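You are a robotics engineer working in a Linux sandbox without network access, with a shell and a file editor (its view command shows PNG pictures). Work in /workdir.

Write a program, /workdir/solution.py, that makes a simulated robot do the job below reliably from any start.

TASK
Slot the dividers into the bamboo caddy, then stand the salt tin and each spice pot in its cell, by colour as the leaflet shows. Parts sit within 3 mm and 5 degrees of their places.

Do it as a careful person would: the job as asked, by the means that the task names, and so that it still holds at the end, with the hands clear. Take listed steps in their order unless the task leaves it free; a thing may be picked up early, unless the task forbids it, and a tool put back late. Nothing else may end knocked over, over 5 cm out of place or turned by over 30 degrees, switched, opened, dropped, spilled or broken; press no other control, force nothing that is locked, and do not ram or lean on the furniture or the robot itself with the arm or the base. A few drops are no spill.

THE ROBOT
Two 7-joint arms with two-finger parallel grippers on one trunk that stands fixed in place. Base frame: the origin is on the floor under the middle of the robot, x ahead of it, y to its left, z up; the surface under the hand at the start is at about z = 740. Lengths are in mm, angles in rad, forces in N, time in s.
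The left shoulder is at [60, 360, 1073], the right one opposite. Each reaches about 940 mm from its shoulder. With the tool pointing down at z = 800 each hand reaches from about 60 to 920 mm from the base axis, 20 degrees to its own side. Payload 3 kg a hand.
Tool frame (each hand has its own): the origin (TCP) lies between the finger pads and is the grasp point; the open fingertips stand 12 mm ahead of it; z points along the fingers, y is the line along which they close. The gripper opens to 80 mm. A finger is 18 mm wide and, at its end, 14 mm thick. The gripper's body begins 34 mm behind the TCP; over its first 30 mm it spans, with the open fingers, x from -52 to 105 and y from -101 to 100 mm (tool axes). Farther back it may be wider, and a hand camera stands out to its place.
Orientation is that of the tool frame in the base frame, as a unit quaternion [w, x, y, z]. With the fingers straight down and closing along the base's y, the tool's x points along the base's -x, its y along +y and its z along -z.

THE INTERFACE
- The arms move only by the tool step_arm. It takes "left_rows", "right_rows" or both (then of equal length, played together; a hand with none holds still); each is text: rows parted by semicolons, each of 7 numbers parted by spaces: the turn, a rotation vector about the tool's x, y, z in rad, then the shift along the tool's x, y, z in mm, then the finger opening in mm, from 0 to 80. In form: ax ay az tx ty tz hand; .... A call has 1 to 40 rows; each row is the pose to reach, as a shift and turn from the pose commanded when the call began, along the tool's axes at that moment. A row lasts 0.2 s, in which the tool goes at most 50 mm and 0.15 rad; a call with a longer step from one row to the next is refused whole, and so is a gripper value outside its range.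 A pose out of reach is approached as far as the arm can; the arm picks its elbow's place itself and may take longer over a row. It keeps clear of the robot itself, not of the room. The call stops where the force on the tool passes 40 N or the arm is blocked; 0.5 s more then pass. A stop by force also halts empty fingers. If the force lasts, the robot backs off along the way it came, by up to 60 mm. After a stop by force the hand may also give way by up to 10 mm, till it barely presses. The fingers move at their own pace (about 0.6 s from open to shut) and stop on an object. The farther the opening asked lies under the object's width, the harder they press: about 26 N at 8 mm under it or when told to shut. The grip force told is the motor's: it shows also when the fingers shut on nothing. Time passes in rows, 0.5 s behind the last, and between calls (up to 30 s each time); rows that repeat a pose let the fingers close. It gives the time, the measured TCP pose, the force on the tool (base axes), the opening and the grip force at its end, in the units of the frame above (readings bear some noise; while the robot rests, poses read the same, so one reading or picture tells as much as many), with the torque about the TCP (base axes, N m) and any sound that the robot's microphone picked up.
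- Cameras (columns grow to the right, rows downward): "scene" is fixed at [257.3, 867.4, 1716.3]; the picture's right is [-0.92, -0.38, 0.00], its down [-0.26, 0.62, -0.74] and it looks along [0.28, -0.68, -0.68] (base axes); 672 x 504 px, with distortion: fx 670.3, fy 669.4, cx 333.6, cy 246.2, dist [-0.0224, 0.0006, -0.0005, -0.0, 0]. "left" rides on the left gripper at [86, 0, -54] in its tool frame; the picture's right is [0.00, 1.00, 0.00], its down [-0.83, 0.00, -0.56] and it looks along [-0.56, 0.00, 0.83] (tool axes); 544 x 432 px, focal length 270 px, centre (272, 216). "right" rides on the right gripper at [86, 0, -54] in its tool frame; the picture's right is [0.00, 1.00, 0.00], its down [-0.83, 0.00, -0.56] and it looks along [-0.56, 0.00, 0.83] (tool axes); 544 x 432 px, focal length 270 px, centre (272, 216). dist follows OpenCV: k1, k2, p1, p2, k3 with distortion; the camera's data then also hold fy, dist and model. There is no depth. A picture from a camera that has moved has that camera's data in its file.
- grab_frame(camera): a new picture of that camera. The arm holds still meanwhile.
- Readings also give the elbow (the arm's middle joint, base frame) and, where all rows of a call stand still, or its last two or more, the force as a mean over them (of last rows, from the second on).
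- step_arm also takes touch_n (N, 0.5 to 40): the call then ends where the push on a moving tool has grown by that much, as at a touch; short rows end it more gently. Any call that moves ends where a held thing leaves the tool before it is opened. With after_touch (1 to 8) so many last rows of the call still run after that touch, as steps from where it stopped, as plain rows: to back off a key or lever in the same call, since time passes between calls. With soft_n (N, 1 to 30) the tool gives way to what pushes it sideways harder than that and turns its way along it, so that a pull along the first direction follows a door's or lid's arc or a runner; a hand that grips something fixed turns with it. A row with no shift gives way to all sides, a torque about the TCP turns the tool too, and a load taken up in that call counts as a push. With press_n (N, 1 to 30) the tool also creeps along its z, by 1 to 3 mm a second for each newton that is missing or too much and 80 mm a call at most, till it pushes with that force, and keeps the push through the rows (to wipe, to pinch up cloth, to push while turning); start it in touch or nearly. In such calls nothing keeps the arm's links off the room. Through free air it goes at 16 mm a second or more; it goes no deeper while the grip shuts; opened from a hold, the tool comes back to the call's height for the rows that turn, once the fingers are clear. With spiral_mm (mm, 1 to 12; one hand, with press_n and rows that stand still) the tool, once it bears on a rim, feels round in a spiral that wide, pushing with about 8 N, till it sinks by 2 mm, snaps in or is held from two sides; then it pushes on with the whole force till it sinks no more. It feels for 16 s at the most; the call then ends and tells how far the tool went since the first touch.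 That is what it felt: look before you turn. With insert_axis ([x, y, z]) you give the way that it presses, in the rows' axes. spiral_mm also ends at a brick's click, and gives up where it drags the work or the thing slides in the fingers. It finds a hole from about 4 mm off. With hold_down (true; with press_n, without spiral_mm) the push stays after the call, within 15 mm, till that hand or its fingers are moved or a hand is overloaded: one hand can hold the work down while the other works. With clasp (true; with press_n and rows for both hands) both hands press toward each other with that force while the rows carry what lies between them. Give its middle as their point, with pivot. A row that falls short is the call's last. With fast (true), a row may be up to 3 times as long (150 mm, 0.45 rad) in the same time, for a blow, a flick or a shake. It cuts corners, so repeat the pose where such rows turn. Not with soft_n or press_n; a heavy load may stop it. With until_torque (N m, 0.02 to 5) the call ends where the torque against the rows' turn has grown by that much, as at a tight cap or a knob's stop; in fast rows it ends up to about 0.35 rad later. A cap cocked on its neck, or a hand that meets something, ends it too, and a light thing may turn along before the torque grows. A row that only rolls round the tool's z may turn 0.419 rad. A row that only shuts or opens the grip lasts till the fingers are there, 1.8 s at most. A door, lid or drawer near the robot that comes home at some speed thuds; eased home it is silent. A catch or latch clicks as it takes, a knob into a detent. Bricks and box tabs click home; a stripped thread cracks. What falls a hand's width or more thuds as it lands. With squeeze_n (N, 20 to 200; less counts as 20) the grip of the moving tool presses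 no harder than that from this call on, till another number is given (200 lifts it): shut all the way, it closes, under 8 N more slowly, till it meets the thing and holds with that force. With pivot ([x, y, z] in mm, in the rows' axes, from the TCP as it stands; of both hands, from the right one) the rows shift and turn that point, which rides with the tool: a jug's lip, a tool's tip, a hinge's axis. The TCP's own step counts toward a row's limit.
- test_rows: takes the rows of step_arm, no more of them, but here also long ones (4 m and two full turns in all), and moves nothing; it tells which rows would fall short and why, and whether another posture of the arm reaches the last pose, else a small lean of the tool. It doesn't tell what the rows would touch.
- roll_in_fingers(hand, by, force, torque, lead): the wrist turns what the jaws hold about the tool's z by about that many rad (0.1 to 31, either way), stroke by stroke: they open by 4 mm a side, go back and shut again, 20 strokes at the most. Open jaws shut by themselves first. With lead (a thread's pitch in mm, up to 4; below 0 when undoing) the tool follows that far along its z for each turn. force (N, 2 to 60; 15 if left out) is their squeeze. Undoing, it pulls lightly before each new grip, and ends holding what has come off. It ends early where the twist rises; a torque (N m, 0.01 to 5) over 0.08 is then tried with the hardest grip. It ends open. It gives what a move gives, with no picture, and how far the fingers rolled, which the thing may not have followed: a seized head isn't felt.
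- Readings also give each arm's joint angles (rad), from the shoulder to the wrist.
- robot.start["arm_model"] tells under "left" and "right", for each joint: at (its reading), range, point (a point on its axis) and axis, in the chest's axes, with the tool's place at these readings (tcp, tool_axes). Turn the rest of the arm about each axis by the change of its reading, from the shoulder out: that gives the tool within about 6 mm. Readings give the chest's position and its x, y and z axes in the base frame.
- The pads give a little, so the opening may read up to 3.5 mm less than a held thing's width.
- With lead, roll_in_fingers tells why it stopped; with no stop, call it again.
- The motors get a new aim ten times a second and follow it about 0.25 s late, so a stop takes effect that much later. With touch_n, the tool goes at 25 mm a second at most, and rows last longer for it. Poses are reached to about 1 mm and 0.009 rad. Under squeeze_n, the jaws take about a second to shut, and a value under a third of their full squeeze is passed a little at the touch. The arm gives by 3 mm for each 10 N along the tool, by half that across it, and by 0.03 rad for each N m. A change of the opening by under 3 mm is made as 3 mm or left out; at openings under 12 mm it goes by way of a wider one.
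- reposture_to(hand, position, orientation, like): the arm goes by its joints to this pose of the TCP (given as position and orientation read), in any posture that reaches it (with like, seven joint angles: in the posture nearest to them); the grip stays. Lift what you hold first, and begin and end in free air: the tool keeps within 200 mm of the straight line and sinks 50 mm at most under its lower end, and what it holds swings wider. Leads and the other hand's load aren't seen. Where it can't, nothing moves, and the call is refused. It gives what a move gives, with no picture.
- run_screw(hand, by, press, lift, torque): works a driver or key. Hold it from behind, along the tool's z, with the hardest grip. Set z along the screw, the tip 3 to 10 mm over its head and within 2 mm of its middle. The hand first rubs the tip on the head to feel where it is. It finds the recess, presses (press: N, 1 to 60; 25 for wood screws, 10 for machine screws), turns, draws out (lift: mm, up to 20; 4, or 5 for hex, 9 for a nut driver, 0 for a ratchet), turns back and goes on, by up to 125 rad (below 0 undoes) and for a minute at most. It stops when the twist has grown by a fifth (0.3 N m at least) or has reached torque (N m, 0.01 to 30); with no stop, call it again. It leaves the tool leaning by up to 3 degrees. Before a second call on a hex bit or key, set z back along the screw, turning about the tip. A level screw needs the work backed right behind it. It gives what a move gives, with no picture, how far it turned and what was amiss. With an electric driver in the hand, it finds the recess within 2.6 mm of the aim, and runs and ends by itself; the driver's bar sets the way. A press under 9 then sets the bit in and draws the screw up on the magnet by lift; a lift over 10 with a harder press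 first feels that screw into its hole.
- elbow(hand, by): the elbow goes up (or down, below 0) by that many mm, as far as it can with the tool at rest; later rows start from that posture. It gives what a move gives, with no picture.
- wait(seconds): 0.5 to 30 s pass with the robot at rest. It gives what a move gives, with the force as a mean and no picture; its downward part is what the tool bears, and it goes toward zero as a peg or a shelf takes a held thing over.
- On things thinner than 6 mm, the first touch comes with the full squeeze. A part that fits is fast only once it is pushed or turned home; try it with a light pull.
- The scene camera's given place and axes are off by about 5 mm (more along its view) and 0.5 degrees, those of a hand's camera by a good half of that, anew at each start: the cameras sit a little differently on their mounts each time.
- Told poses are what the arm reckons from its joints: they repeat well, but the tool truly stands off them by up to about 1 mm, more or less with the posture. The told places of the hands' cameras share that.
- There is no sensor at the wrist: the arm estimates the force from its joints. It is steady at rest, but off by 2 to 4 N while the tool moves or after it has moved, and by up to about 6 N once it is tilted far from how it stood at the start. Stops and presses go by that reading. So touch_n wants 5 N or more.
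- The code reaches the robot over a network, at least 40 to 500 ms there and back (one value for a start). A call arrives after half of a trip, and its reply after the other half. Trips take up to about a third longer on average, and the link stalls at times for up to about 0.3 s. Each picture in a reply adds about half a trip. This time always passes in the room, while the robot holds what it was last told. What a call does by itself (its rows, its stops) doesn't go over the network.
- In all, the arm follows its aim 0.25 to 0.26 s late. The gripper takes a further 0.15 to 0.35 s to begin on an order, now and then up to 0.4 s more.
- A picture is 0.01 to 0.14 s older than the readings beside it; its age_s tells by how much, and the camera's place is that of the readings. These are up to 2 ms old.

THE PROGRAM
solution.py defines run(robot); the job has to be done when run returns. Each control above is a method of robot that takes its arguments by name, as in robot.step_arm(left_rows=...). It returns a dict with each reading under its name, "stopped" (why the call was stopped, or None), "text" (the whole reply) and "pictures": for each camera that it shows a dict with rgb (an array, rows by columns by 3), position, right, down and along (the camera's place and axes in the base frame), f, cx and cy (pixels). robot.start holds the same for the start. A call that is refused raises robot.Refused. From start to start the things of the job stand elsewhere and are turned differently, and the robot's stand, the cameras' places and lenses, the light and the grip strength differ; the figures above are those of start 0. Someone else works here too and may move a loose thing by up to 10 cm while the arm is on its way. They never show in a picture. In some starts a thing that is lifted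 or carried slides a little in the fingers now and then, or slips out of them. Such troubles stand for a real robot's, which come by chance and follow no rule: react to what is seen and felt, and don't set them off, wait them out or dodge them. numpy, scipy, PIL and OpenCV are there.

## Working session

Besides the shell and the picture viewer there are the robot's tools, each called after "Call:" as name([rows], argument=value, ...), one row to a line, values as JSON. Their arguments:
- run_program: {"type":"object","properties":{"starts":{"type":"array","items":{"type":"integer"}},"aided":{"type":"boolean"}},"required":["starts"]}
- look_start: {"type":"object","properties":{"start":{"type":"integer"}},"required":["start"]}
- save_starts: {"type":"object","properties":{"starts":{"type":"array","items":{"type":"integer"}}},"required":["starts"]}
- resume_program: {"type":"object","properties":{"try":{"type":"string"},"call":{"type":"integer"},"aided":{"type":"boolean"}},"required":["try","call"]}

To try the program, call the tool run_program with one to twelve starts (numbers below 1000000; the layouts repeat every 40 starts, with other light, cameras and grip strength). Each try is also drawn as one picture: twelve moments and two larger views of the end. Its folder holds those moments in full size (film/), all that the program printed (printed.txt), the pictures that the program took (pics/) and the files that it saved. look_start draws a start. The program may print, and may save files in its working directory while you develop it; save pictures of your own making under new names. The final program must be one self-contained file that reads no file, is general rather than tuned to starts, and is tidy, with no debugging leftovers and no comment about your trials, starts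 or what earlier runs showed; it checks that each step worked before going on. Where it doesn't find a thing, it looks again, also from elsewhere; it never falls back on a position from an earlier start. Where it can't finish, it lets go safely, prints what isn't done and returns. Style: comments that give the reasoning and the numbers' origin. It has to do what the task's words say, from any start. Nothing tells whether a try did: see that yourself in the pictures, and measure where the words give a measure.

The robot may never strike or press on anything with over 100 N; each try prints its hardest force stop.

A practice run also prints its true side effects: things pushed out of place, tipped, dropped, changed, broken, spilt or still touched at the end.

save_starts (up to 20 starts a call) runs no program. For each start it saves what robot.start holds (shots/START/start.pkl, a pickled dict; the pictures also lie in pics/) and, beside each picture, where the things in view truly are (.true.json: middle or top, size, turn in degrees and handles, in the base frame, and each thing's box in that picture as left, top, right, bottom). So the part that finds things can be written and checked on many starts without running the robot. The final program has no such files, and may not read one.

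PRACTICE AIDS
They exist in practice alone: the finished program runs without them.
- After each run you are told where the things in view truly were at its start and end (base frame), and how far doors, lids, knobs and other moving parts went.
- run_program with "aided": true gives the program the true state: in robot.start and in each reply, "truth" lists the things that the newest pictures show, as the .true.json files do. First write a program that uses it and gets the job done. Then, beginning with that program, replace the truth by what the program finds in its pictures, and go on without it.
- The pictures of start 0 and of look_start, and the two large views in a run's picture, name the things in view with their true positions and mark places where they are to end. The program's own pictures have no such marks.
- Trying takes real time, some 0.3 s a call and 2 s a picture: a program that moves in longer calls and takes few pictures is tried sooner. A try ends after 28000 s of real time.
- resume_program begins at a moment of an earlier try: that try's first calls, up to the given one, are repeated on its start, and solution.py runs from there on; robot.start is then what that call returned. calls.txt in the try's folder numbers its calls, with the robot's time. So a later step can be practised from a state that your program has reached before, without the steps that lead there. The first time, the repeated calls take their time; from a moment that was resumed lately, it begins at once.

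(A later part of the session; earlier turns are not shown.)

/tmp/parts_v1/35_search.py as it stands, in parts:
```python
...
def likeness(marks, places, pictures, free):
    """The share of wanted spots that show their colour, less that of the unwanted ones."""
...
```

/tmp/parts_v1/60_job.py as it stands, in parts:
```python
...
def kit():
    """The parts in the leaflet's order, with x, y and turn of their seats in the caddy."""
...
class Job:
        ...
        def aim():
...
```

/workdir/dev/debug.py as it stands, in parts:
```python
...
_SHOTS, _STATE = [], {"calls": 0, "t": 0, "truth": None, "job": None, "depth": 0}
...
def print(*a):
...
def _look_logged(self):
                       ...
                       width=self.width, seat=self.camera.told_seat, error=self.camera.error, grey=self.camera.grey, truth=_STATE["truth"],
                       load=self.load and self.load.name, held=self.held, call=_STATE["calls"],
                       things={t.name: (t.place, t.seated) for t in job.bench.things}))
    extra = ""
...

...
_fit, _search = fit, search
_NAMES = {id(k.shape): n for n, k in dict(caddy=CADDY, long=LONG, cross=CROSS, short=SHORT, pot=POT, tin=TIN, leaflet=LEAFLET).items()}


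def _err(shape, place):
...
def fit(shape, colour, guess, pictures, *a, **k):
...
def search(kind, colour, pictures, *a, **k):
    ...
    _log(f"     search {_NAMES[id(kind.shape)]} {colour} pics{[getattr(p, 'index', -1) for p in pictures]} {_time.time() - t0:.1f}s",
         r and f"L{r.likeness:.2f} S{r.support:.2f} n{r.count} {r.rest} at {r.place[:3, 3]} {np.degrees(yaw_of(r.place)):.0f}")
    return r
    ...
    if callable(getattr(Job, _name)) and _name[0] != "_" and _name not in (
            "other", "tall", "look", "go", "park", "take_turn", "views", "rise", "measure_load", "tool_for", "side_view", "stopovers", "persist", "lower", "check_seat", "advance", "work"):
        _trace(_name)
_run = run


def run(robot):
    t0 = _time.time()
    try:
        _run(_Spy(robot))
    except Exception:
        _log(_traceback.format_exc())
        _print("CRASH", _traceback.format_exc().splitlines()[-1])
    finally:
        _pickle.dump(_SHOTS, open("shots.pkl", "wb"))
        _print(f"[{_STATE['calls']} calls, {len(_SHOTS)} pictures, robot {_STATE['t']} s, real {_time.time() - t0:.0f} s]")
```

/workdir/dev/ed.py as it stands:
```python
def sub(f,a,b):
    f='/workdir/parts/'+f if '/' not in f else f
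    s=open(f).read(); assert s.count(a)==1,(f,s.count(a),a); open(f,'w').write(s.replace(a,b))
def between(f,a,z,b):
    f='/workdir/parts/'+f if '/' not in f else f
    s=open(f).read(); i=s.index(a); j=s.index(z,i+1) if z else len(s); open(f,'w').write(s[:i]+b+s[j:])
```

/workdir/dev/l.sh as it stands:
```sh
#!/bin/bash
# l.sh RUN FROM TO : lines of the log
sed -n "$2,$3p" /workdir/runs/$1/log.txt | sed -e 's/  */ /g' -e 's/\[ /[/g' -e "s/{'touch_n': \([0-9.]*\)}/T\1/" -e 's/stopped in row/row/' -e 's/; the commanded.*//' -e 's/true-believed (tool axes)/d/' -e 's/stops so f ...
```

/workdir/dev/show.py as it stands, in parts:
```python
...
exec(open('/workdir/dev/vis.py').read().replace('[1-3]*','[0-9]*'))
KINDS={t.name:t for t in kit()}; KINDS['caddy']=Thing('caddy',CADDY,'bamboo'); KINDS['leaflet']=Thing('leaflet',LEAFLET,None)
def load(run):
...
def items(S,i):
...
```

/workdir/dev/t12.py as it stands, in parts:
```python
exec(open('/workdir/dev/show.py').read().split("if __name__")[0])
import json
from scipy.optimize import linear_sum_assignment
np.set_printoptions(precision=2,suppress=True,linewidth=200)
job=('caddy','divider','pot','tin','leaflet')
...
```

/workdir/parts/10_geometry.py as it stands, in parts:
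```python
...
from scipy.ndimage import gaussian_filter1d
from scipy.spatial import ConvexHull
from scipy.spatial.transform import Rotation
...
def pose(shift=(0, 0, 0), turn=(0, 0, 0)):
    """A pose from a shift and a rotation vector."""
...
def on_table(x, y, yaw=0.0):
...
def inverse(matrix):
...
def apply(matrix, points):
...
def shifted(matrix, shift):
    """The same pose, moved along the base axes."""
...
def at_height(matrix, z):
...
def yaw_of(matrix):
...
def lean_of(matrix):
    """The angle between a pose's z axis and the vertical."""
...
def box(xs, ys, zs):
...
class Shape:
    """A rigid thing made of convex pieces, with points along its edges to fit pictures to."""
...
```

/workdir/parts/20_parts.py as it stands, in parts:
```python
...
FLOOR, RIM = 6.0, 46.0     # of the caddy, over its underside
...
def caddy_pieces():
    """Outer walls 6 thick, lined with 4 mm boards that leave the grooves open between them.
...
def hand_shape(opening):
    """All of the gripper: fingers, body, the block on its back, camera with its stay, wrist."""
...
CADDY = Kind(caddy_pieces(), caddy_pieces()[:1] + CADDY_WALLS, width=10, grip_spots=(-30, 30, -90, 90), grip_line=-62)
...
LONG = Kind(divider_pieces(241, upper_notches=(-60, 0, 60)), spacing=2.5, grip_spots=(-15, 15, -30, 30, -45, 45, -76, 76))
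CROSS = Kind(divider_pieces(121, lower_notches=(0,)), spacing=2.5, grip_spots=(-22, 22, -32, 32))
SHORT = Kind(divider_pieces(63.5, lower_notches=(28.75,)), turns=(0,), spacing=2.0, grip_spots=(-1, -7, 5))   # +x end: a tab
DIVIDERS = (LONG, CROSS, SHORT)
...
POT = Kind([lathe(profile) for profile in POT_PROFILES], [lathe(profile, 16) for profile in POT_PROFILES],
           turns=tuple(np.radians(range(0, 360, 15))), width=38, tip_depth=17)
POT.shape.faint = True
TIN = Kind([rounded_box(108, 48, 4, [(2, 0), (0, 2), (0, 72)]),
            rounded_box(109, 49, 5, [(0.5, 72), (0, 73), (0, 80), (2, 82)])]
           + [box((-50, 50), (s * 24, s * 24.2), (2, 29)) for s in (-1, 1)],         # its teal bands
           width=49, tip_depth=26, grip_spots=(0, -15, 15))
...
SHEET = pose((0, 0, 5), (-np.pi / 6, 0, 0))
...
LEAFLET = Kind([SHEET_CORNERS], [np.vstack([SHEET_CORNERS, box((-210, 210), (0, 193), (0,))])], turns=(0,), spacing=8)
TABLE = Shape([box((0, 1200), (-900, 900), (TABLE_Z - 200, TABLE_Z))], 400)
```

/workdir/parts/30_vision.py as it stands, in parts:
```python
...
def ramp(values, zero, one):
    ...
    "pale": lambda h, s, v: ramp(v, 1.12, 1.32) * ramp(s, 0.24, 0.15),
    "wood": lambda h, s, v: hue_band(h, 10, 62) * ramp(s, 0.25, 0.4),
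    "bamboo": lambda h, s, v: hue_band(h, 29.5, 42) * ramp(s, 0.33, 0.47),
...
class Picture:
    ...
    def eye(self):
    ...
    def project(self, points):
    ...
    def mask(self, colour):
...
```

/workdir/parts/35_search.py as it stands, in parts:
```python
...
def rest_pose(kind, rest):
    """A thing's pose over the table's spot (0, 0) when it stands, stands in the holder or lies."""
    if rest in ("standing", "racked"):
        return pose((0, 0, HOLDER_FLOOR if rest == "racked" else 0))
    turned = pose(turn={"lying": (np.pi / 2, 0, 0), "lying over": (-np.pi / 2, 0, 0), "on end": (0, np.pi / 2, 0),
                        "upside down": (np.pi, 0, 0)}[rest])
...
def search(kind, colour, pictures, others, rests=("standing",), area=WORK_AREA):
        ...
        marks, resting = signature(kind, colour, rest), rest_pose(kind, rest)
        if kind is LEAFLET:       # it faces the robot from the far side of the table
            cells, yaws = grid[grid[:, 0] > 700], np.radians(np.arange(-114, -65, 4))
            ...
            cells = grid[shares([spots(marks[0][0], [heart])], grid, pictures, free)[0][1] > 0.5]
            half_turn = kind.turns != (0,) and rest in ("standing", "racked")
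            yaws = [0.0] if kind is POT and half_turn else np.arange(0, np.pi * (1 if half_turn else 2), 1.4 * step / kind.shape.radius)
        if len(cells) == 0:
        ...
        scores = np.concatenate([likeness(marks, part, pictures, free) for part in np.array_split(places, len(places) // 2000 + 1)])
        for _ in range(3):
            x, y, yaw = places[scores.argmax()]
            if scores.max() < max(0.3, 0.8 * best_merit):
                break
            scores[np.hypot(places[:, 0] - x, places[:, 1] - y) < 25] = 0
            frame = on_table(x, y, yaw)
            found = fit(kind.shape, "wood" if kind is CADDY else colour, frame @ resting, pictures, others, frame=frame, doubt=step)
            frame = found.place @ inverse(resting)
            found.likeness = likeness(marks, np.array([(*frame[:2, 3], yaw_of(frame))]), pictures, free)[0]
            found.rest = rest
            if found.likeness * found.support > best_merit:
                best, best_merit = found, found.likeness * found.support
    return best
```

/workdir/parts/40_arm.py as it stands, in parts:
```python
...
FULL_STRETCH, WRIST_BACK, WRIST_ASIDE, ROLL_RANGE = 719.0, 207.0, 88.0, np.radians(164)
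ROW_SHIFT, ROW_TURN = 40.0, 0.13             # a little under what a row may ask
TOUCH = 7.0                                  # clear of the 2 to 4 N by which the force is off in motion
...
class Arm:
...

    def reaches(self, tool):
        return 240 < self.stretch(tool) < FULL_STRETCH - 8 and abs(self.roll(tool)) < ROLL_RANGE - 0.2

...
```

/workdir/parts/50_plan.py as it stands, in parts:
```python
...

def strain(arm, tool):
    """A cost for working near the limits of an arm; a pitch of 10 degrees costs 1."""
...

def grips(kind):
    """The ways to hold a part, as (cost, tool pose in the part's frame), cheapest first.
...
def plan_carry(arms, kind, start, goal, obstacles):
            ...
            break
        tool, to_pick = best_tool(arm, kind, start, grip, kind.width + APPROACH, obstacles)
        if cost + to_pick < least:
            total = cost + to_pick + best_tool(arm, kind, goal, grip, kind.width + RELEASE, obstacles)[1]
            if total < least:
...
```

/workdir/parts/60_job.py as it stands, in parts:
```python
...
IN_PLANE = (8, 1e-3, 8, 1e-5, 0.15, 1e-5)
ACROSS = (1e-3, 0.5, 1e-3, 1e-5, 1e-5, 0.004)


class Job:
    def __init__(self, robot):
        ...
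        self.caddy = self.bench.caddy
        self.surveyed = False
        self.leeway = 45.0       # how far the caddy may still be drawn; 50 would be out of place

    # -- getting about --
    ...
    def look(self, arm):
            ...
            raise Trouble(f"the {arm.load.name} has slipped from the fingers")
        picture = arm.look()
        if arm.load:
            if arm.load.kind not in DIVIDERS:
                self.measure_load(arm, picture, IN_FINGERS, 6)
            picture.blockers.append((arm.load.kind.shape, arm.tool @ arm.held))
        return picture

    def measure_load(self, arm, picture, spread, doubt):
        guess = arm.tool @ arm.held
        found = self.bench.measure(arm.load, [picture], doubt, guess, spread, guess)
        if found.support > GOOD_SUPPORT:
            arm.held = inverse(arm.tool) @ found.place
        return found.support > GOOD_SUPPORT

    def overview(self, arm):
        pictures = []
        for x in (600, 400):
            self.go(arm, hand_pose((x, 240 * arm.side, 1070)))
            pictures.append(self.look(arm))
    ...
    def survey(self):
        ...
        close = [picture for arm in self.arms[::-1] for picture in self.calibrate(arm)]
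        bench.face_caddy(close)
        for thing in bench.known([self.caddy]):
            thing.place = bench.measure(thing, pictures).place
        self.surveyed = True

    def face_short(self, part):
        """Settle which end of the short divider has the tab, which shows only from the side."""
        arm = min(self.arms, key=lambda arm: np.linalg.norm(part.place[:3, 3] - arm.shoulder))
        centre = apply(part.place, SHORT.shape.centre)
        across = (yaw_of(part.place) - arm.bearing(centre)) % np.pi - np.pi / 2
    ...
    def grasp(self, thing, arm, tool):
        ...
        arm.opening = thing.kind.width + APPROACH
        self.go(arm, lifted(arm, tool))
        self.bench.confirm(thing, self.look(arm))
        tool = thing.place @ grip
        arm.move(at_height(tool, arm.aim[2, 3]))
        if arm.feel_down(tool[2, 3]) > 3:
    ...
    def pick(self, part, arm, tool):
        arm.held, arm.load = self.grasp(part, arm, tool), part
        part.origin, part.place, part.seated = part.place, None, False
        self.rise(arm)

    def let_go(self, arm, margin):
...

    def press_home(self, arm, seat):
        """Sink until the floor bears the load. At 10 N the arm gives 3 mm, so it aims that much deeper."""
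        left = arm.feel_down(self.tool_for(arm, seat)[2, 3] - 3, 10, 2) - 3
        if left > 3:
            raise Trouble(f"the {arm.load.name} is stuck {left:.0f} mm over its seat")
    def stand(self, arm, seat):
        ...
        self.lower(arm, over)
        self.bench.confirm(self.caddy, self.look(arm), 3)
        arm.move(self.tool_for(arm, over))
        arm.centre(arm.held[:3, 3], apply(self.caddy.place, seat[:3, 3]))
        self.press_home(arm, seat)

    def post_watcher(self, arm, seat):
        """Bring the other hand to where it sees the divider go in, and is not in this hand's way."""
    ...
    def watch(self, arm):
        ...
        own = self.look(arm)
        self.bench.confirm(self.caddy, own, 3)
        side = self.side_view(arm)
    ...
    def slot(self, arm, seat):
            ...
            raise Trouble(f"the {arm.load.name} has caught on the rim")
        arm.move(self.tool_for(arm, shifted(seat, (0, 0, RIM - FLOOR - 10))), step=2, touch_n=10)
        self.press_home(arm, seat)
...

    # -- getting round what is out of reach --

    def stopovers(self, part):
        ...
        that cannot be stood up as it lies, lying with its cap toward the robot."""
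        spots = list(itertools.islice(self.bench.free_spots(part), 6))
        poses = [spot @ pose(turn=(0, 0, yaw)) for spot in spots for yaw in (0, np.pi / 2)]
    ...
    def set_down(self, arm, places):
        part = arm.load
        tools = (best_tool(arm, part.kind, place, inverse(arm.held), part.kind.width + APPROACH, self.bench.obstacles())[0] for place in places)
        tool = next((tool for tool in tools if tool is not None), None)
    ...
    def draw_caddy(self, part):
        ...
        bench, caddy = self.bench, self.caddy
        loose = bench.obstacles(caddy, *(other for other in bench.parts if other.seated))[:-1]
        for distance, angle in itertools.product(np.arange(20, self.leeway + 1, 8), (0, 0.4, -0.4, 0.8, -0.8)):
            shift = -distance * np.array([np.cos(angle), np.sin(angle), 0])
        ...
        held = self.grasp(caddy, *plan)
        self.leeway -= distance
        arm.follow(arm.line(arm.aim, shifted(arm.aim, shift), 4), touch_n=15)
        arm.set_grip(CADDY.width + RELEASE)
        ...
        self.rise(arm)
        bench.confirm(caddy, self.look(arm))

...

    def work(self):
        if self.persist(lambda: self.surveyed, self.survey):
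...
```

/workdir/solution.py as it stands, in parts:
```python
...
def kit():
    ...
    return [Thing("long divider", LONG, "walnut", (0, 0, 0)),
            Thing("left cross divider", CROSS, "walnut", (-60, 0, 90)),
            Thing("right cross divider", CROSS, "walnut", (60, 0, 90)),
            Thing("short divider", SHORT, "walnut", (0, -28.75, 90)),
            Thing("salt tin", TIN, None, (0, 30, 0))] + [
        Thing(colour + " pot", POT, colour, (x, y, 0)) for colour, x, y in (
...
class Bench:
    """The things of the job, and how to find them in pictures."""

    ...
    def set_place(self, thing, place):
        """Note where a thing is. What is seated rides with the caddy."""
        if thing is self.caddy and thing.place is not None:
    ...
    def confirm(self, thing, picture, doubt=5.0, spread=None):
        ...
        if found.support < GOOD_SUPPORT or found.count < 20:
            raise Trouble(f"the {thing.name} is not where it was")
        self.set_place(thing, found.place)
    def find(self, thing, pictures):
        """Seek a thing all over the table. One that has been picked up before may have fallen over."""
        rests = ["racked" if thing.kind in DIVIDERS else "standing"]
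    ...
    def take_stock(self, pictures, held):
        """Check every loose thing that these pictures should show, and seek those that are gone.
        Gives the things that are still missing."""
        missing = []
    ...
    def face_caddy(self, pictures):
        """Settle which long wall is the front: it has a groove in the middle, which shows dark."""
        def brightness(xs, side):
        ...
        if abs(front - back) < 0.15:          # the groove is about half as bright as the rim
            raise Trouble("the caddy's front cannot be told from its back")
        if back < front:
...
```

```bash
cd /workdir && cat > /tmp/edit1.py <<'EOF'
exec(open('/workdir/dev/ed.py').read())
sub('10_geometry.py','from scipy.spatial import ConvexHull','from scipy.optimize import linear_sum_assignment\nfrom scipy.spatial import ConvexHull')
sub('20_parts.py','width=38, tip_depth=17','width=38, tip_depth=16')
sub('30_vision.py','''    "wood": lambda''','''    "table": lambda h, s, v: ramp(v, 0.5, 0.6) * ramp(v, 1.3, 1.2) * ramp(s, 0.2, 0.13),
    "wood": lambda''')
# search: try both ends of things that have two different ends
between('35_search.py','''        for _ in range(3):
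            x, y, yaw = places''',None,'''        for _ in range(3):
            x, y, yaw = places[scores.argmax()]
            if scores.max() < max(0.3, 0.8 * best_merit):
                break
            scores[np.hypot(places[:, 0] - x, places[:, 1] - y) < 25] = 0
            # Colour alone hardly tells one end of a thing from the other.
            for turn in (0,) if half_turn or kind is LEAFLET else (0, np.pi):
                frame = on_table(x, y, yaw + turn)
                found = fit(kind.shape, "wood" if kind is CADDY else colour, frame @ resting, pictures, others, frame=frame, doubt=step)
                frame = found.place @ inverse(resting)
                found.likeness = likeness(marks, np.array([(*frame[:2, 3], yaw_of(frame))]), pictures, free)[0]
                if found.likeness * found.support > best_merit:
                    best, best_merit = found, found.likeness * found.support
    return best
''')
sub('35_search.py','''        if kind is LEAFLET:       # it faces''','''        half_turn = kind.turns != (0,) and rest in ("standing", "racked")       # whether that leaves it the same
        if kind is LEAFLET:       # it faces''')
sub('35_search.py','''            half_turn = kind.turns != (0,) and rest in ("standing", "racked")
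            yaws''','''            yaws''')
sub('40_arm.py','''    def reaches(self, tool):
        return 240 < self.stretch(tool) < FULL_STRETCH - 8 and''','''    def reaches(self, tool, spare=SPARE):
        return 240 < self.stretch(tool) < FULL_STRETCH - spare and''')
sub('40_arm.py','''ROW_SHIFT, ROW_TURN =''','''SPARE = 8.0                                  # of the stretch, kept for corrections
ROW_SHIFT, ROW_TURN =''')
between('50_plan.py','def strain(','def grips(','''def strain(arm, tool, spare):
    """A cost for working near the limits of an arm; a pitch of 10 degrees costs 1."""
    level = abs(tool[2, 1]) < 0.13 and -tool[2, 2] > np.cos(STEEPEST)       # the fingers close level, from above
    if not (level and arm.reaches(tool, spare) and arm.reaches(shifted(tool, (0, 0, 120)))):
        return np.inf
    return 3 * max(0, (arm.stretch(tool) - FULL_STRETCH + 45) / 37) ** 2 + (arm.roll(tool) / 2.2) ** 4


def best_tool(arm, kind, place, grip, margin, obstacles):
    """Of the tool poses that have a part at this place in this grip, the best, and its cost.

    The fingers stand open by the margin. Wide open they forgive a miss, so then the arm may
    stretch all the way.
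    """
    tools = [place @ pose(turn=(0, 0, turn)) @ grip for turn in kind.turns]
    costs = [strain(arm, tool, SPARE if margin < APPROACH else 0) for tool in tools]
    best, least = None, np.inf
    for cost, tool in sorted(zip(costs, tools), key=lambda pair: pair[0]):
        if cost >= least:
            break
        hand = [(hand_shape(round(kind.width + margin)), tool)]
        gap = clearance(hand, obstacles)
        cost += 5 * (1 - gap / ROOM) ** 2
        if cost < least and gap > 1.5 and clearance(hand, [(kind.hull, place)]) > 2:
            best, least = tool, cost
    return best, least


''')
sub('50_plan.py','grip, kind.width + APPROACH, obstacles)','grip, APPROACH, obstacles)')
sub('50_plan.py','grip, kind.width + RELEASE, obstacles)','grip, RELEASE, obstacles)')
EOF
python /tmp/edit1.py && cat > parts/55_bench.py <<'EOF'
# ----------------------------------------------------------------------------
# What is where
# ----------------------------------------------------------------------------

HALF_TURN = pose(turn=(0, 0, np.pi))
# A thing that is where it is thought to be shows 70 to 100 % of its edge points, and chance
# edges in a cluttered picture give about 30 %.
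GOOD_SUPPORT, FULL_SUPPORT = 0.6, 0.85
POT_COLOURS = ("black", "blue", "red", "yellow", "green", "orange")
# The pots' cells in the leaflet's order: beside the tin first, then the front row.
POT_CELLS = ((-90, 30), (90, 30), (-90, -30), (-30, -30), (30, -30), (90, -30))
# The leaflet's last panel shows the caddy from above: its middle on the sheet, and its scale.
PLAN_MIDDLE, PLAN_SCALE = np.array([101, 0, 45]), 0.512


def seat_at(x, y, degrees=0):
    return pose((x, y, FLOOR), (0, 0, np.radians(degrees)))


DIVIDER_SEATS = ((LONG, seat_at(0, 0)), (CROSS, seat_at(-60, 0, 90)), (CROSS, seat_at(60, 0, 90)), (SHORT, seat_at(0, -28.75, 90)))


@functools.cache
def caddy_with(count):
    """The caddy with its first so many dividers, which tell its place where its ends are hidden."""
    return Shape(caddy_pieces() + [apply(seat, piece) for kind, seat in DIVIDER_SEATS[:count] for piece in kind.shape.pieces])


class Thing:
    def __init__(self, name, kind, colour, seat=None):
        self.name, self.kind, self.colour = name, kind, colour
        self.seat = seat         # the pose in the caddy that it is to have
        self.place = None        # its pose when last seen; None while it is held or not found
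        self.origin = None       # where it was last picked up
        self.seated = False


class Bench:
    """The things of the job, and how to find them in pictures."""

    def __init__(self):
        self.caddy, self.leaflet = Thing("caddy", CADDY, "wood"), Thing("leaflet", LEAFLET, None)
        self.dividers = [Thing(name + " divider", kind, "walnut", seat)
                         for name, (kind, seat) in zip(("long", "left cross", "right cross", "short"), DIVIDER_SEATS)]
        self.tin = Thing("salt tin", TIN, None, seat_at(0, 30))
        self.pots = [Thing(colour + " pot", POT, colour) for colour in POT_COLOURS]
        # In this order things are sought: each explains away what a later one might be taken for.
        self.things = [self.caddy, self.tin, *self.pots, self.leaflet, *self.dividers]
        self.bare = []           # places on the table with nothing foreign on them

    @property
    def parts(self):
        """In the leaflet's order."""
        return [*self.dividers, self.tin, *self.pots]

    def seated(self):
        return [part for part in self.parts if part.seated]

    def known(self, but):
        return [thing for thing in self.things if thing.place is not None and thing not in but]

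    def shapes(self, *but):
        return [(thing.kind.shape, thing.place) for thing in self.known(but)]

    def obstacles(self, *but):
        return [(thing.kind.hull, thing.place) for thing in self.known(but)] + [(TABLE, np.eye(4))]

    def goal_of(self, part):
        return self.caddy.place @ part.seat

    def set_place(self, thing, place):
        """Note where a thing is. What is seated rides with the caddy."""
        for part in self.seated() if thing is self.caddy else ():
            part.place = place @ inverse(thing.place) @ part.place
        thing.place = place

    def measure(self, thing, pictures, doubt=5.0, guess=None, spread=None, frame=None, nudges=()):
        """Fit a thing near where it was last seen, by its colour first. While the fit is poor,
        try by edges alone, and from the guess changed by each of the nudges."""
        guess = thing.place if guess is None else guess
        frame = pose(guess[:3, 3], (0, 0, yaw_of(guess))) if frame is None else frame
        if spread is None:        # the turn of an upright pot does not show
            spread = STANDING[:5] + (1e-3 if thing.kind is POT and lean_of(guess) < 0.3 else STANDING[5],)
        shape, others = thing.kind.shape, self.shapes(thing)
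        if thing is self.caddy:
            inside = [divider for divider in self.dividers if divider.seated]
            shape, others = caddy_with(len(inside)), self.shapes(thing, *inside)
            nudges = [pose((x, 0, 0)) for x in (-6, 6)]       # its long edges fit anywhere along it
        fits = []
        for nudge, colour in itertools.product((np.eye(4), *nudges), dict.fromkeys((thing.colour, None))):
            fits.append(fit(shape, colour, guess @ nudge, pictures, others, spread, frame, doubt))
            if fits[-1].support > FULL_SUPPORT:
                break
        return max(fits, key=lambda found: found.support)

    def confirm(self, thing, pictures, doubt=5.0, spread=None):
        found = self.measure(thing, pictures, doubt, spread=spread)
        if found.support < (0.72 if thing is self.caddy else GOOD_SUPPORT) or found.count < 20:
            raise Trouble(f"the {thing.name} is not where it was")
        self.set_place(thing, found.place)

    def find(self, thing, pictures):
        """Seek a thing all over the table. One that has been picked up before may have fallen over."""
        rests = ["racked" if thing.kind in DIVIDERS else "standing"]
        if thing.origin is not None:
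            rests += ["lying"] + ["lying over", "standing"] * (thing.kind in DIVIDERS)
        colour, riders = ("bamboo", self.seated()) if thing is self.caddy else (thing.colour, [])
        found = search(thing.kind, colour, pictures, self.shapes(thing, *riders), rests)
        if not (found and found.likeness > 0.2 and found.support > 0.5):
            return False
        if thing is self.caddy and thing.place is not None and found.place[:2, 0] @ thing.place[:2, 0] < 0:
            found.place = found.place @ HALF_TURN        # it has been moved, but hardly turned round
        self.set_place(thing, found.place)
        return True

    def take_stock(self, pictures, held):
        """Check every loose thing that these pictures should show, and seek those that are gone.
        Gives the things that are still missing."""
        missing = []
        for thing in self.things:
            if thing.seated or thing in held:
                continue
            found = self.measure(thing, pictures) if thing.place is not None else None
            if found and found.support > GOOD_SUPPORT and found.count > 50:
                self.set_place(thing, found.place)
            elif found is None or (found.expected > 50 and found.support <= GOOD_SUPPORT and thing is not self.leaflet):
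                missing.append(thing)
        for thing in missing:
            if thing is not self.caddy:       # its last place still tells which side is its front
                thing.place = None
        return [thing for thing in missing if not self.find(thing, pictures)]

    def face_caddy(self, pictures):
        """Settle which long wall is the front: it has a groove in the middle, which shows dark."""
        def brightness(xs, side):
            points = apply(self.caddy.place, box(xs, (59 * side,), (RIM,)))
            return np.mean([sample(picture.hsv, picture.project(points)[0])[:, 2] for picture in pictures])

        front, back = (brightness((-1.5, 0, 1.5), side) / brightness((-14, -11, 11, 14), side) for side in (-1, 1))
        if abs(front - back) < 0.15:          # the groove is about half as bright as the rim
            raise Trouble("the caddy's front cannot be told from its back")
        if back < front:
            self.caddy.place = self.caddy.place @ HALF_TURN

    def colour_shares(self, patches, colours, pictures, but=()):
        """How much of each patch of points shows each colour, leaving out what known things cover."""
        hits, counts = np.zeros((len(patches), len(colours))), np.ones((len(patches), 1))
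        for picture in pictures:
            pixels, seen = picture.project(np.array(patches))
            seen = seen * sample(picture.uncovered(self.shapes(*but)), pixels)
            counts[:, 0] += seen.sum(1)
            hits += np.stack([(seen * sample(picture.mask(colour), pixels)).sum(1) for colour in colours], axis=1)
        return hits / counts

    def read_leaflet(self, pictures):
        """Give each pot the cell that the leaflet shows in its colour."""
        disc = box((-4, 0, 4), (0,), (-4, 0, 4))        # the printed caps are 19 mm wide
        patches = [apply(self.leaflet.place @ SHEET, PLAN_MIDDLE + PLAN_SCALE * np.array([x, 0, y]) + disc) for x, y in POT_CELLS]
        shares = self.colour_shares(patches, [pot.colour for pot in self.pots], pictures, [self.leaflet])
        cells, pots = linear_sum_assignment(-shares)
        if (shares[cells, pots] < 0.5).sum() > 1:       # five cells settle the sixth
            raise Trouble("the leaflet cannot be read")
        self.pots = [self.pots[index] for index in pots]
        for pot, cell in zip(self.pots, POT_CELLS):
            pot.seat = seat_at(*cell)

    def map_table(self, pictures):
        """Note where the table is bare, in the part of it that both arms reach with ease."""
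        cells = sorted(itertools.product(range(420, 700, 35), range(-210, 211, 35)), key=lambda xy: np.hypot(xy[0] - 540, xy[1]))
        patch = box(range(-48, 49, 8), range(-48, 49, 8), (0,))
        shares = self.colour_shares([apply(on_table(*cell), patch) for cell in cells], ["table"], pictures)
        self.bare = [on_table(*cell) for cell, (share,) in zip(cells, shares) if share > 0.95]

    def free_spots(self, part):
        """Places on the table where a part may stay for a while."""
        return [spot for spot in self.bare
                if all(other.kind.hull.gap(apply(inverse(other.place) @ spot, [(0, 0, 20)]))[0] > part.kind.shape.radius + 15
                       for other in self.known([part]))]
EOF
cat > /tmp/edit2.py <<'EOF'
exec(open('/workdir/dev/ed.py').read())
f='60_job.py'
sub(f,'''ACROSS = (1e-3, 0.5, 1e-3, 1e-5, 1e-5, 0.004)
''','''ACROSS = (1e-3, 0.5, 1e-3, 1e-5, 1e-5, 0.004)
TOLERANCE = 3.0      # of a part's place, from the task
''')
sub(f,'''        self.leeway = 45.0       # how far the caddy may still be drawn; 50 would be out of place
''','''        self.misses = 0          # how often the part in hand has failed to go in
''')
between(f,'''        picture = arm.look()
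        if arm.load:''','    def overview(','''        picture = arm.look()
        if arm.load:
            if arm.load.kind not in DIVIDERS:
                self.measure_load(arm, picture, IN_FINGERS, 6)
            picture.blockers.append((arm.load.kind.shape, arm.tool @ arm.held))
        return picture

    def measure_load(self, arm, picture, spread, doubt):
        """Fit the held part, which may have slid down in the fingers or swung about them."""
        guess, grip = arm.tool @ arm.held, inverse(arm.held)
        slips = [pose((x, 0, z)) @ grip @ pose(turn=(0, swing, 0)) @ arm.held
                 for x, z, swing in ((0, -6, 0), (0, -12, 0), (-7, 0, 0), (7, 0, 0), (0, 0, -0.2), (0, 0, 0.2))]
        found = self.bench.measure(arm.load, [picture], doubt, guess, spread, guess, slips if spread is IN_FINGERS else ())
        if found.support > GOOD_SUPPORT:
            arm.held = inverse(arm.tool) @ found.place
        return found.support > GOOD_SUPPORT

''')
between(f,'''        bench.face_caddy(close)''','    def face_short(','''        bench.face_caddy(close)
        bench.leaflet.place = bench.measure(bench.leaflet, pictures).place
        if bench.take_stock(pictures, ()):
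            self.look_again(self.caddy.place[:3, 3])
        bench.read_leaflet(pictures + close)
        bench.map_table(pictures)
        self.surveyed = True

''')
s=open('/workdir/parts/'+f).read()
s=s.replace('confirm(thing, self.look(arm)','confirm(thing, [self.look(arm)]').replace('confirm(self.caddy, self.look(arm)','confirm(self.caddy, [self.look(arm)]').replace('confirm(caddy, self.look(arm)','confirm(caddy, [self.look(arm)]').replace('confirm(self.caddy, own, 3)','confirm(self.caddy, [own], 3)')
open('/workdir/parts/'+f,'w').write(s)
sub(f,'''part.seated = part.place, None, False
''','''part.seated = part.place, None, False
        self.misses = 0
''')
sub(f,'''    def press_home(self, arm, seat):
        """Sink until the floor bears the load. At 10 N the arm gives 3 mm, so it aims that much deeper."""
        left = arm.feel_down(self.tool_for(arm, seat)[2, 3] - 3, 10, 2) - 3
        if left > 3:''','''    def press_home(self, arm, seat, allowed):
        """Sink until the floor bears the load. At 10 N the arm gives 3 mm, so it aims that much deeper."""
        left = arm.feel_down(self.tool_for(arm, seat)[2, 3] - 3, 10, 2) - 3
        if left > allowed:''')
sub(f,'''        self.press_home(arm, seat)

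    def post_watcher''','''        # Nothing can stop it between rim and floor: an early touch there means that it has slid.
        self.press_home(arm, seat, (RIM - FLOOR) / 2)

    def post_watcher''')
between(f,'''        arm.move(self.tool_for(arm, shifted(seat, (0, 0, RIM - FLOOR - 10)))''','    # -- getting round','''        if arm.load.kind is SHORT:       # it keeps to its groove's bottom, so that its inner end clears the long one
            seat = seat @ pose((-PLAY, 0, 0))
        arm.move(self.tool_for(arm, shifted(seat, (0, 0, RIM - FLOOR - 10))), step=2, touch_n=10)
        self.press_home(arm, seat, TOLERANCE)

    def put(self, arm):
        """Put the load into its seat, or down on the table if this grip does not get it there."""
        part, bench = arm.load, self.bench
        self.take_turn(arm)
        tool, _ = best_tool(arm, part.kind, bench.goal_of(part), inverse(arm.held), RELEASE, bench.obstacles())
        if tool is None or (self.misses > 2 and part.kind not in DIVIDERS):
            return self.set_down(arm, self.stopovers(part))
        self.misses += 1
        seat = inverse(self.caddy.place) @ tool @ arm.held
        self.go(arm, lifted(arm, tool))
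        bench.confirm(self.caddy, [self.look(arm)])
        (self.slot if part.kind in DIVIDERS else self.stand)(arm, seat)
        self.let_go(arm, RELEASE)
        part.place, part.seated = self.caddy.place @ seat, True
        pictures = [self.look(arm)]
        bench.confirm(self.caddy, pictures)
        # Half a millimetre is left for the error of measurement.
        self.check_seat(part, pictures + ([self.side_view(arm)] if part.kind in DIVIDERS else []), TOLERANCE - 0.5)

    def check_seat(self, part, pictures, allowed):
        """See that a part sits in its place. If not, it counts as loose again, to be taken anew.

        No part can be turned by 5 degrees in its cell or grooves, so only its place is judged:
        a divider's at both ends, as one of them may stand high.
        """
        if part.kind in DIVIDERS:
            spread, points = (1, 0.3, 4, 0.002, 0.03, 0.002), box(part.kind.shape.size[0] * np.array([-0.5, 0.5]), (0,), (20,))
        else:
            spread, points = (4, 4, 1, 0.01, 0.01, 0.05 if part.kind is TIN else 1e-3), part.kind.shape.centre[None]
        found = self.bench.measure(part, pictures, 3, spread=spread)
        miss = np.linalg.norm(apply(found.place, points) - apply(part.place, points), axis=1).max()
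        # Walnut against walnut, and black against a shaded cell, show only about half of their edges.
        if found.support < 0.4 or miss > allowed:
            part.place, part.seated = found.place if found.support > GOOD_SUPPORT else None, False
            raise Trouble(f"the {part.name} does not sit in its place")

''')
sub(f,'''spots = list(itertools.islice(self.bench.free_spots(part), 6))''','''spots = self.bench.free_spots(part)[:6]''')
sub(f,'''inverse(arm.held), part.kind.width + APPROACH, self''','''inverse(arm.held), APPROACH, self''')
sub(f,'''        self.go(arm, lifted(arm, tool))
        self.look(arm)
        if arm.feel_down(tool[2, 3] + 12) > 3 or arm.feel_down(tool[2, 3] - 3, step=1.5) > 8:
            raise''','''        place = tool @ arm.held
        self.go(arm, lifted(arm, tool))
        self.look(arm)
        tool = place @ inverse(arm.held)
        arm.move(at_height(tool, arm.aim[2, 3]))
        # The last 20 mm go slowly, for the part may hang lower in the fingers than it seems.
        if arm.feel_down(tool[2, 3] + 20) > 3 or arm.feel_down(tool[2, 3] - 3, step=1.5) > 18:
            raise''')
sub(f,'''bench.obstacles(caddy, *(other for other in bench.parts if other.seated))[:-1]''','''bench.obstacles(caddy, *bench.seated())[:-1]''')
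sub(f,'np.arange(20, self.leeway + 1, 8)','range(20, 130, 8)')
sub(f,'''        self.leeway -= distance
''','')
between(f,'    def work(self):',None,'''    def inspect(self):
        """Look at the filled caddy from above, in case something has been disturbed since it went in."""
        pictures = self.views(self.active, apply(self.caddy.place, (0, 0, RIM)), np.radians((20, -70)) * self.active.side, 260)
        self.bench.confirm(self.caddy, pictures)
        for part in self.bench.parts[len(self.bench.dividers):]:
            self.check_seat(part, pictures, TOLERANCE)
        self.inspected = True

    def finish(self):
        """Fill the caddy and inspect it. A part that the inspection finds amiss goes in anew."""
        part = next((part for part in self.bench.parts if not part.seated), None)
        self.advance(part) if part else self.inspect()

    def work(self):
        if not self.persist(lambda: self.surveyed, self.survey):
            return
        for part in self.bench.parts:
            if not self.persist(lambda: part.seated, lambda: self.advance(part)):
                return
        self.persist(lambda: self.inspected, self.finish)

    def clear_up(self):
        """Put down what is still held, where it came from or on the bare table, and get the hands clear."""
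        arm = self.active
        self.persist(lambda: arm.load is None, lambda: self.set_down(arm, self.stopovers(arm.load) + [arm.load.origin]))
        for arm in self.arms:
            try:
                self.park(arm)
            except Trouble as trouble:
                print(f"Not parked: {trouble}.")


def run(robot):
    job = Job(robot)
    job.work()
    job.clear_up()
    undone = [part.name for part in job.bench.parts if not part.seated]
    if undone:
        print("Not done. Not in the caddy:", ", ".join(undone))
    else:
        print("Done." if job.inspected else "All parts are in, but the last look could not confirm it.")
''')
sub(f,'''        self.surveyed = False
''','''        self.surveyed = self.inspected = False
''')
sub('/workdir/dev/debug.py','{r.rest} at','lean {np.degrees(lean_of(r.place)):.0f} at')
sub('/workdir/dev/debug.py','''leaflet=LEAFLET).items()}
''','''leaflet=LEAFLET).items()}
_NAMES.update({id(caddy_with(n)): "caddy" for n in range(5)})
''')
sub('/workdir/dev/debug.py','"lower", "check_seat", "advance", "work")','"lower", "advance", "work", "finish")')
sub('/workdir/dev/debug.py','''_run = run
''','''_run = run
_RESUME = None
#RESUME
if _RESUME:
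    import base64 as _b64
    _init = Job.__init__

    def _init2(self, robot):
        _init(self, robot)
        s = _pickle.loads(_b64.b64decode(_RESUME))
        _STATE["job"] = self
        for pot, cell in zip(self.bench.pots, POT_CELLS):
            pot.seat = seat_at(*cell)
        for t in self.bench.things:
            t.place, t.seated = s["things"][t.name]
        self.bench.bare = s.get("bare") or [on_table(*c) for c in sorted(itertools.product(range(420, 700, 35), range(-140, 141, 35)), key=lambda xy: np.hypot(xy[0] - 540, xy[1]))]
        for arm in self.arms:
            arm.camera.told_seat, arm.camera.error, arm.camera.grey = s["cams"][arm.hand]
            arm.opening = arm.width
            if arm.hand == s["hand"]:
                self.active = arm
                if s["load"]:
                    arm.load, arm.held, arm.opening = next(t for t in self.bench.things if t.name == s["load"]), s["held"], 0.0
                    arm.load.origin = s["origin"]
        self.surveyed = True
    Job.__init__ = _init2
    _arm_init = Arm.__init__

    def _arm_init2(self, robot, hand):
        robot.start.setdefault("pictures", {}).setdefault(hand, dict(position=(0, 0, 0), right=(1, 0, 0), down=(0, 1, 0), along=(0, 0, 1)))
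        _arm_init(self, robot, hand)
    Arm.__init__ = _arm_init2
''')
sub('/workdir/dev/debug.py','''call=_STATE["calls"],''','''call=_STATE["calls"], bare=job.bench.bare, origin=self.load and self.load.origin,''')
sub('/workdir/dev/show.py',"KINDS={t.name:t for t in kit()}; KINDS['caddy']=Thing('caddy',CADDY,'bamboo'); KINDS['leaflet']=Thing('leaflet',LEAFLET,None)","KINDS={t.name:t for t in Bench().things}")
EOF
python /tmp/edit2.py && cat > build.sh <<'EOF'
#!/bin/bash
# build.sh [final | resume RUN PIC]
cd /workdir
python - "$@" <<'PY'
import glob,sys,pickle,base64
s='\n\n\n'.join(open(f).read().strip('\n') for f in sorted(glob.glob('parts/*.py')))+'\n'
if 'final' not in sys.argv: s+=open('dev/debug.py').read()
if 'resume' in sys.argv:
    S=pickle.load(open(f'runs/{sys.argv[2]}/shots.pkl','rb')); i=int(sys.argv[3]); d={k:v for k,v in S[i].items() if k not in('png','data','truth')}
    d.setdefault('origin',None); d['cams']={x['hand']:(x['seat'],x['error'],x['grey']) for x in S}
    s=s.replace('#RESUME','_RESUME = %r'%base64.b64encode(pickle.dumps(d))); print('resume at call',d['call'],'- 1')
compile(s,'solution.py','exec'); open('solution.py','w').write(s); print(len(s.splitlines()),'lines')
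PY
EOF
./build.sh; sed -n 1,6p runs/013_start15/calls.txt; sed -n 243,247p runs/013_start15/calls.txt | cut -c1-150; python -m pyflakes solution.py 2>&1 | head
```

```text
1709 lines
1 1.0 s step_arm
2 1.1 s grab_frame
3 3.2 s step_arm
4 3.3 s grab_frame
5 5.0 s step_arm
6 5.1 s grab_frame
243 413.1 s step_arm
244 418.0 s step_arm
245 418.1 s grab_frame
246 419.2 s step_arm
247 422.4 s step_arm
python3.13: No module named pyflakes
```

```bash
cd /workdir && ./build.sh resume 013_start15 82
```

```text
resume at call 245 - 1
1709 lines
```

Call:
resume_program(try="013_start15", call=245, aided=true)

```text
start 15: the program ran to its end; ended at 490 s after 62 calls; force stops 0; side effects: sc paprika is still touched; picture: runs/015_start15/film.png
truly, at the start (base frame, mm): bamboo caddy middle [794.0, 46.0, 763.0], turned -93.0 degrees; long divider middle [761.0, 345.0, 768.0], turned -11.0 degrees; cross divider middle [703.0, 311.0, 768.0], turned -11.0 degrees; cross divider middle [695.0, 267.0, 768.0], turned -11.0 degrees; short divider middle [830.0, 264.0, 768.0], turned -11.0 degrees; paprika pot middle [579.0, -290.0, 783.0], turned 49.0 degrees; turmeric pot middle [839.0, -186.0, 783.0], turned -68.0 degrees; oregano pot middle [793.0, -312.0, 783.0], turned -13.0 degrees; cumin pot middle [541.0, -107.0, 783.0], turned -49.0 degrees; pepper pot middle [741.0, -146.0, 783.0], turned 126.0 degrees; juniper pot middle [651.0, -181.0, 783.0], turned 144.0 degrees; sea salt tin middle [650.0, 96.0, 781.0], turned 103.0 degrees; divider holder middle [752.0, 301.0, 749.0], turned -101.0 degrees; pulp strainer middle [695.0, -430.0, 755.0], turned -90.0 degrees
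truly, at the end (base frame, mm): bamboo caddy middle [792.0, 46.0, 763.0], turned -93.0 degrees; long divider middle [792.0, 46.0, 766.0], turned -93.0 degrees; cross divider middle [795.0, 105.0, 766.0], turned 177.0 degrees; cross divider middle [789.0, -15.0, 766.0], turned -3.0 degrees; short divider middle [763.0, 47.0, 766.0], turned -3.0 degrees; paprika pot middle [459.0, -257.0, 963.0], turned 50.0 degrees; turmeric pot middle [839.0, -186.0, 783.0], turned -68.0 degrees; oregano pot middle [793.0, -312.0, 783.0], turned -13.0 degrees; cumin pot middle [541.0, -107.0, 783.0], turned -49.0 degrees; pepper pot middle [826.0, 135.0, 789.0], turned 88.0 degrees; juniper pot middle [818.0, -45.0, 789.0], turned 153.0 degrees; sea salt tin middle [821.0, 43.0, 787.0], turned 87.0 degrees; pulp strainer middle [695.0, -430.0, 755.0], turned -90.0 degrees
Trying again: the left arm did not arrive: stopped in row 5 (left hand): the held thing left the tool; the commanded pose is now the measured one.
Trying again: the right arm did not arrive: stopped in row 10 (right hand): the arm was blocked; the commanded pose is now the measured one.
Trying again: the right arm did not arrive: it fell short.
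Trying again: the right arm did not arrive: it fell short.
Trying again: the right arm did not arrive: it fell short.
Trying again: the right arm did not arrive: it fell short.
Trying again: the right arm did not arrive: it fell short.
Trying again: the right arm did not arrive: it fell short.
Trying again: the right arm did not arrive: it fell short.
Trying again: the right arm did not arrive: it fell short.
Trying again: the right arm did not arrive: it fell short.
Trying again: the right arm did not arrive: it fell short.
Trying again: the right arm did not arrive: it fell short.
Trying again: the right arm did not arrive: it fell short.
Trying again: the right arm did not arrive: it fell short.
Trying again: the right arm did not arrive: it fell short.
Not parked: the right arm did not arrive: it fell short.
Not done. Not in the caddy: red pot, yellow pot, green pot, orange pot
[62 calls, 19 pictures, robot 489.8 s, real 151 s]
```

```bash
cd /workdir && W=210 dev/l.sh 015_start15 10 75 | grep -v -e "fit pot [ygo]" -e "fit leaflet"
```

```text
 fit pot None pics[1] S0.81 n76 moved [1.18 -0.41 -0.18] [-0.02 -0.02 -0. ] err [0.4 -1.62 -0.99] dyaw -53.0 
 #6 t425.4 l n2 last[-0 0 0 0 0 0 0] [578.5, -291.4, 823.0] w 37.0 F [0.5, 0.4, 0.2] 
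 #7 t427.0 l n10 last[-0 0 0 -42.1 0.085 -115 0] [578.2, -290.8, 888.3] w 0.0 F [-2.1, -0.3, -0.9] STOP row 5 (left hand): the held thing left the tool
PRINT Trying again: the left arm did not arrive: row 5 (left hand): the held thing left the tool
RECOVER
 #8 t428.0 l n2 last[-0 0 -0 -0 0 0 0] [578.1, -290.8, 888.3] w 0.0 F [-1.5, -0.6, -1.1] 
LOOK_AGAIN 
 #9 t429.7 l n5 last[-0.019 0.176 -0.312 47 -12.8 -130 80] [509.9, -231.8, 994.4] w 79.5 F [-1.0, -1.2, 0.9] 
 #10 PIC 2 left 
 #11 t433.4 l n15 last[0 0 1.57 -49.5 48.6 0 80] [577.7, -215.5, 999.2] w 79.5 F [1.4, -0.5, -1.4] 
 #12 PIC 3 left 
 fit caddy wood pics[2, 3] S0.98 n163 moved [-0.91 -2.15 -0.09] [-0.02 0.05 0.48] err [-1.28 -0.09 -0.82] dyaw 0.4 
 search pot red pics[2, 3] 0.5s L0.84 S0.88 n167 lean 90 at [562.33 -300.28 764.61] -56
PICK red pot right 
GRASP red pot right 
 #13 t439.1 l n19 last[0.034 0.209 -2.11 425 -512 -172 80] [349.7, 430.0, 1060.3] w 79.5 F [0.4, -0.5, -0.5] 
 #14 t441.9 r n10 last[-0.154 -0.511 -0.585 -143 82.4 183 62] [493.2, -347.3, 876.8] w 61.9 F [0.0, -1.1, 0.6] 
 #15 PIC 4 right 
 fit pot red pics[4] S0.73 n68 moved [2.37 -0.25 -1.78] [-0. -1.8 -0. ] err [1.81 -0.26 -0.65] dyaw -0.6 
 fit pot None pics[4] S0.73 n68 moved [2.36 -0.25 -1.78] [-0. -1.79 -0. ] err [1.81 -0.26 -0.65] dyaw -0.6 
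 #16 t443.1 r n2 last[0.016 0 0.027 -1.57 0.26 0.909 62] [494.5, -345.9, 876.7] w 61.9 F [0.2, -0.8, 0.8] 
 #17 t448.3 r n23 last[0 -0 0 56.2 -0.001 97.3 62] T7.0 [494.9, -346.5, 764.6] w 61.9 F [1.2, 0.3, 2.5] 
 #18 PIC 5 right 
 fit pot red pics[5] S0.83 n52 moved [-2.57 0.02 -0.96] [0.01 1.28 -0. ] err [1.77 1.62 -0.64] dyaw 0.7 
 fit pot None pics[5] S0.84 n52 moved [-2.52 0.02 -0.96] [0.01 1.25 -0. ] err [1.79 1.59 -0.64] dyaw 0.6 
 #19 t450.5 r n2 last[0 -0 0 -0 0 0 0] [494.8, -346.5, 764.6] w 37.0 F [1.4, 0.0, 2.5] 
 #20 t453.1 r n10 last[0 -0 0 -61.4 0.001 -106 0] [494.3, -345.6, 887.8] w 37.0 F [0.3, -1.1, -0.8] 
PUT right
SET_DOWN right 
 #21 t458.8 r n10 last[0.282 0.001 0.489 -152 298 88 0] [487.4, -122.9, 888.0] w 37.0 F [0.5, -0.3, 0.4] STOP row 10 (right hand): the arm was blocked
PRINT Trying again: the right arm did not arrive: row 10 (right hand): the arm was blocked
RECOVER
 #22 t460.0 r n2 last[-0 0 0 -0.035 0.003 -0.062 0] [486.5, -125.0, 889.7] w 37.0 F [0.5, -0.9, -0.7] 
 #23 PIC 6 right held paprika pot: d [1.65 0.88 -1.66] tilt 90
 fit pot red pics[6] S0.89 n33 moved [-1.32 0.11 0.24] [0.08 1.3 0. ] err [2.09 -0.03 -0.6 ] dyaw 1.2 
 fit caddy wood pics[6] S0.87 n427 moved [2.11 2.99 -0.05] [0.01 0.03 -0.62] err [1.6 -2.35 -0.87] dyaw -0.2 
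PUT right
SET_DOWN right 
 #24 t461.1 r n5 last[0.162 -0.009 0.19 -17.7 123 19.5 0] [486.5, -125.0, 889.6] w 37.0 F [0.6, -0.9, -0.8] right hand out of reac=row 1 (row 1: joint 1, 6 at its end (1 is at the shoulder); short by 33.0 mm an
PRINT Trying again: the right arm did not arrive: it fell short.
RECOVER
 #25 t462.1 r n2 last[0 0 0 0 0 0 0] [486.5, -125.0, 889.7] w 37.0 F [0.6, -0.8, -0.8] 
 #26 PIC 7 right held paprika pot: d [1.47 0.51 -1.52] tilt 90
 fit pot red pics[7] S0.89 n33 moved [-0.22 0.08 -0.06] [0.05 0.15 -0. ] err [2.12 0.1 -0.57] dyaw 1.3 
 fit caddy wood pics[7] S0.87 n427 moved [2.01 3.01 -0. ] [0. 0.03 -0.6 ] err [1.63 -2.24 -0.82] dyaw -0.2 
PUT right
SET_DOWN right 
 #27 t463.3 r n5 last[0.164 -0.008 0.193 -17.7 123 19.4 0] [487.0, -123.5, 890.4] w 37.0 F [0.5, -1.2, -1.0] right hand out of reac=row 1 (row 1: joint 1, 6 at its end (1 is at the shoulder); short by 30.0 mm a
PRINT Trying again: the right arm did not arrive: it fell short.
RECOVER
 #28 t464.3 r n2 last[-0 0 0 0 0 0 0] [487.1, -123.6, 890.6] w 37.0 F [0.6, -1.3, -1.1] 
 #29 PIC 8 right held paprika pot: d [1.08 0.45 -1.63] tilt 89
 fit pot red pics[8] S0.95 n36 moved [-0.05 0.06 -0.06] [0.04 0.04 -0. ] err [1.85 0. -0.87] dyaw 1.9 
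 fit caddy wood pics[8] S0.88 n438 moved [2.34 2.99 -0.1 ] [0. 0.01 -0.6 ] err [1.59 -2.57 -0.92] dyaw -0.2 
PUT right
SET_DOWN right 
 #30 t465.5 r n5 last[0.16 -0.012 0.186 -15.7 122 19.1 0] [486.5, -122.4, 891.4] w 37.0 F [0.6, -1.3, -1.5] right hand out of reac=row 1 (row 1: joint 1, 6 at its end (1 is at the shoulder); short by 30.0 mm an
PRINT Trying again: the right arm did not arrive: it fell short.
RECOVER
 #31 t466.5 r n2 last[-0 -0 -0 -0 0 0 0] [486.5, -122.4, 891.3] w 37.0 F [0.7, -1.2, -1.5] 
 #32 PIC 9 right held paprika pot: d [1.47 0.35 -1.3 ] tilt 89
 fit pot red pics[9] S0.95 n36 moved [0.03 0.03 -0.01] [0.03 -0.05 0. ] err [1.94 0.1 -0.43] dyaw 3.8 
```

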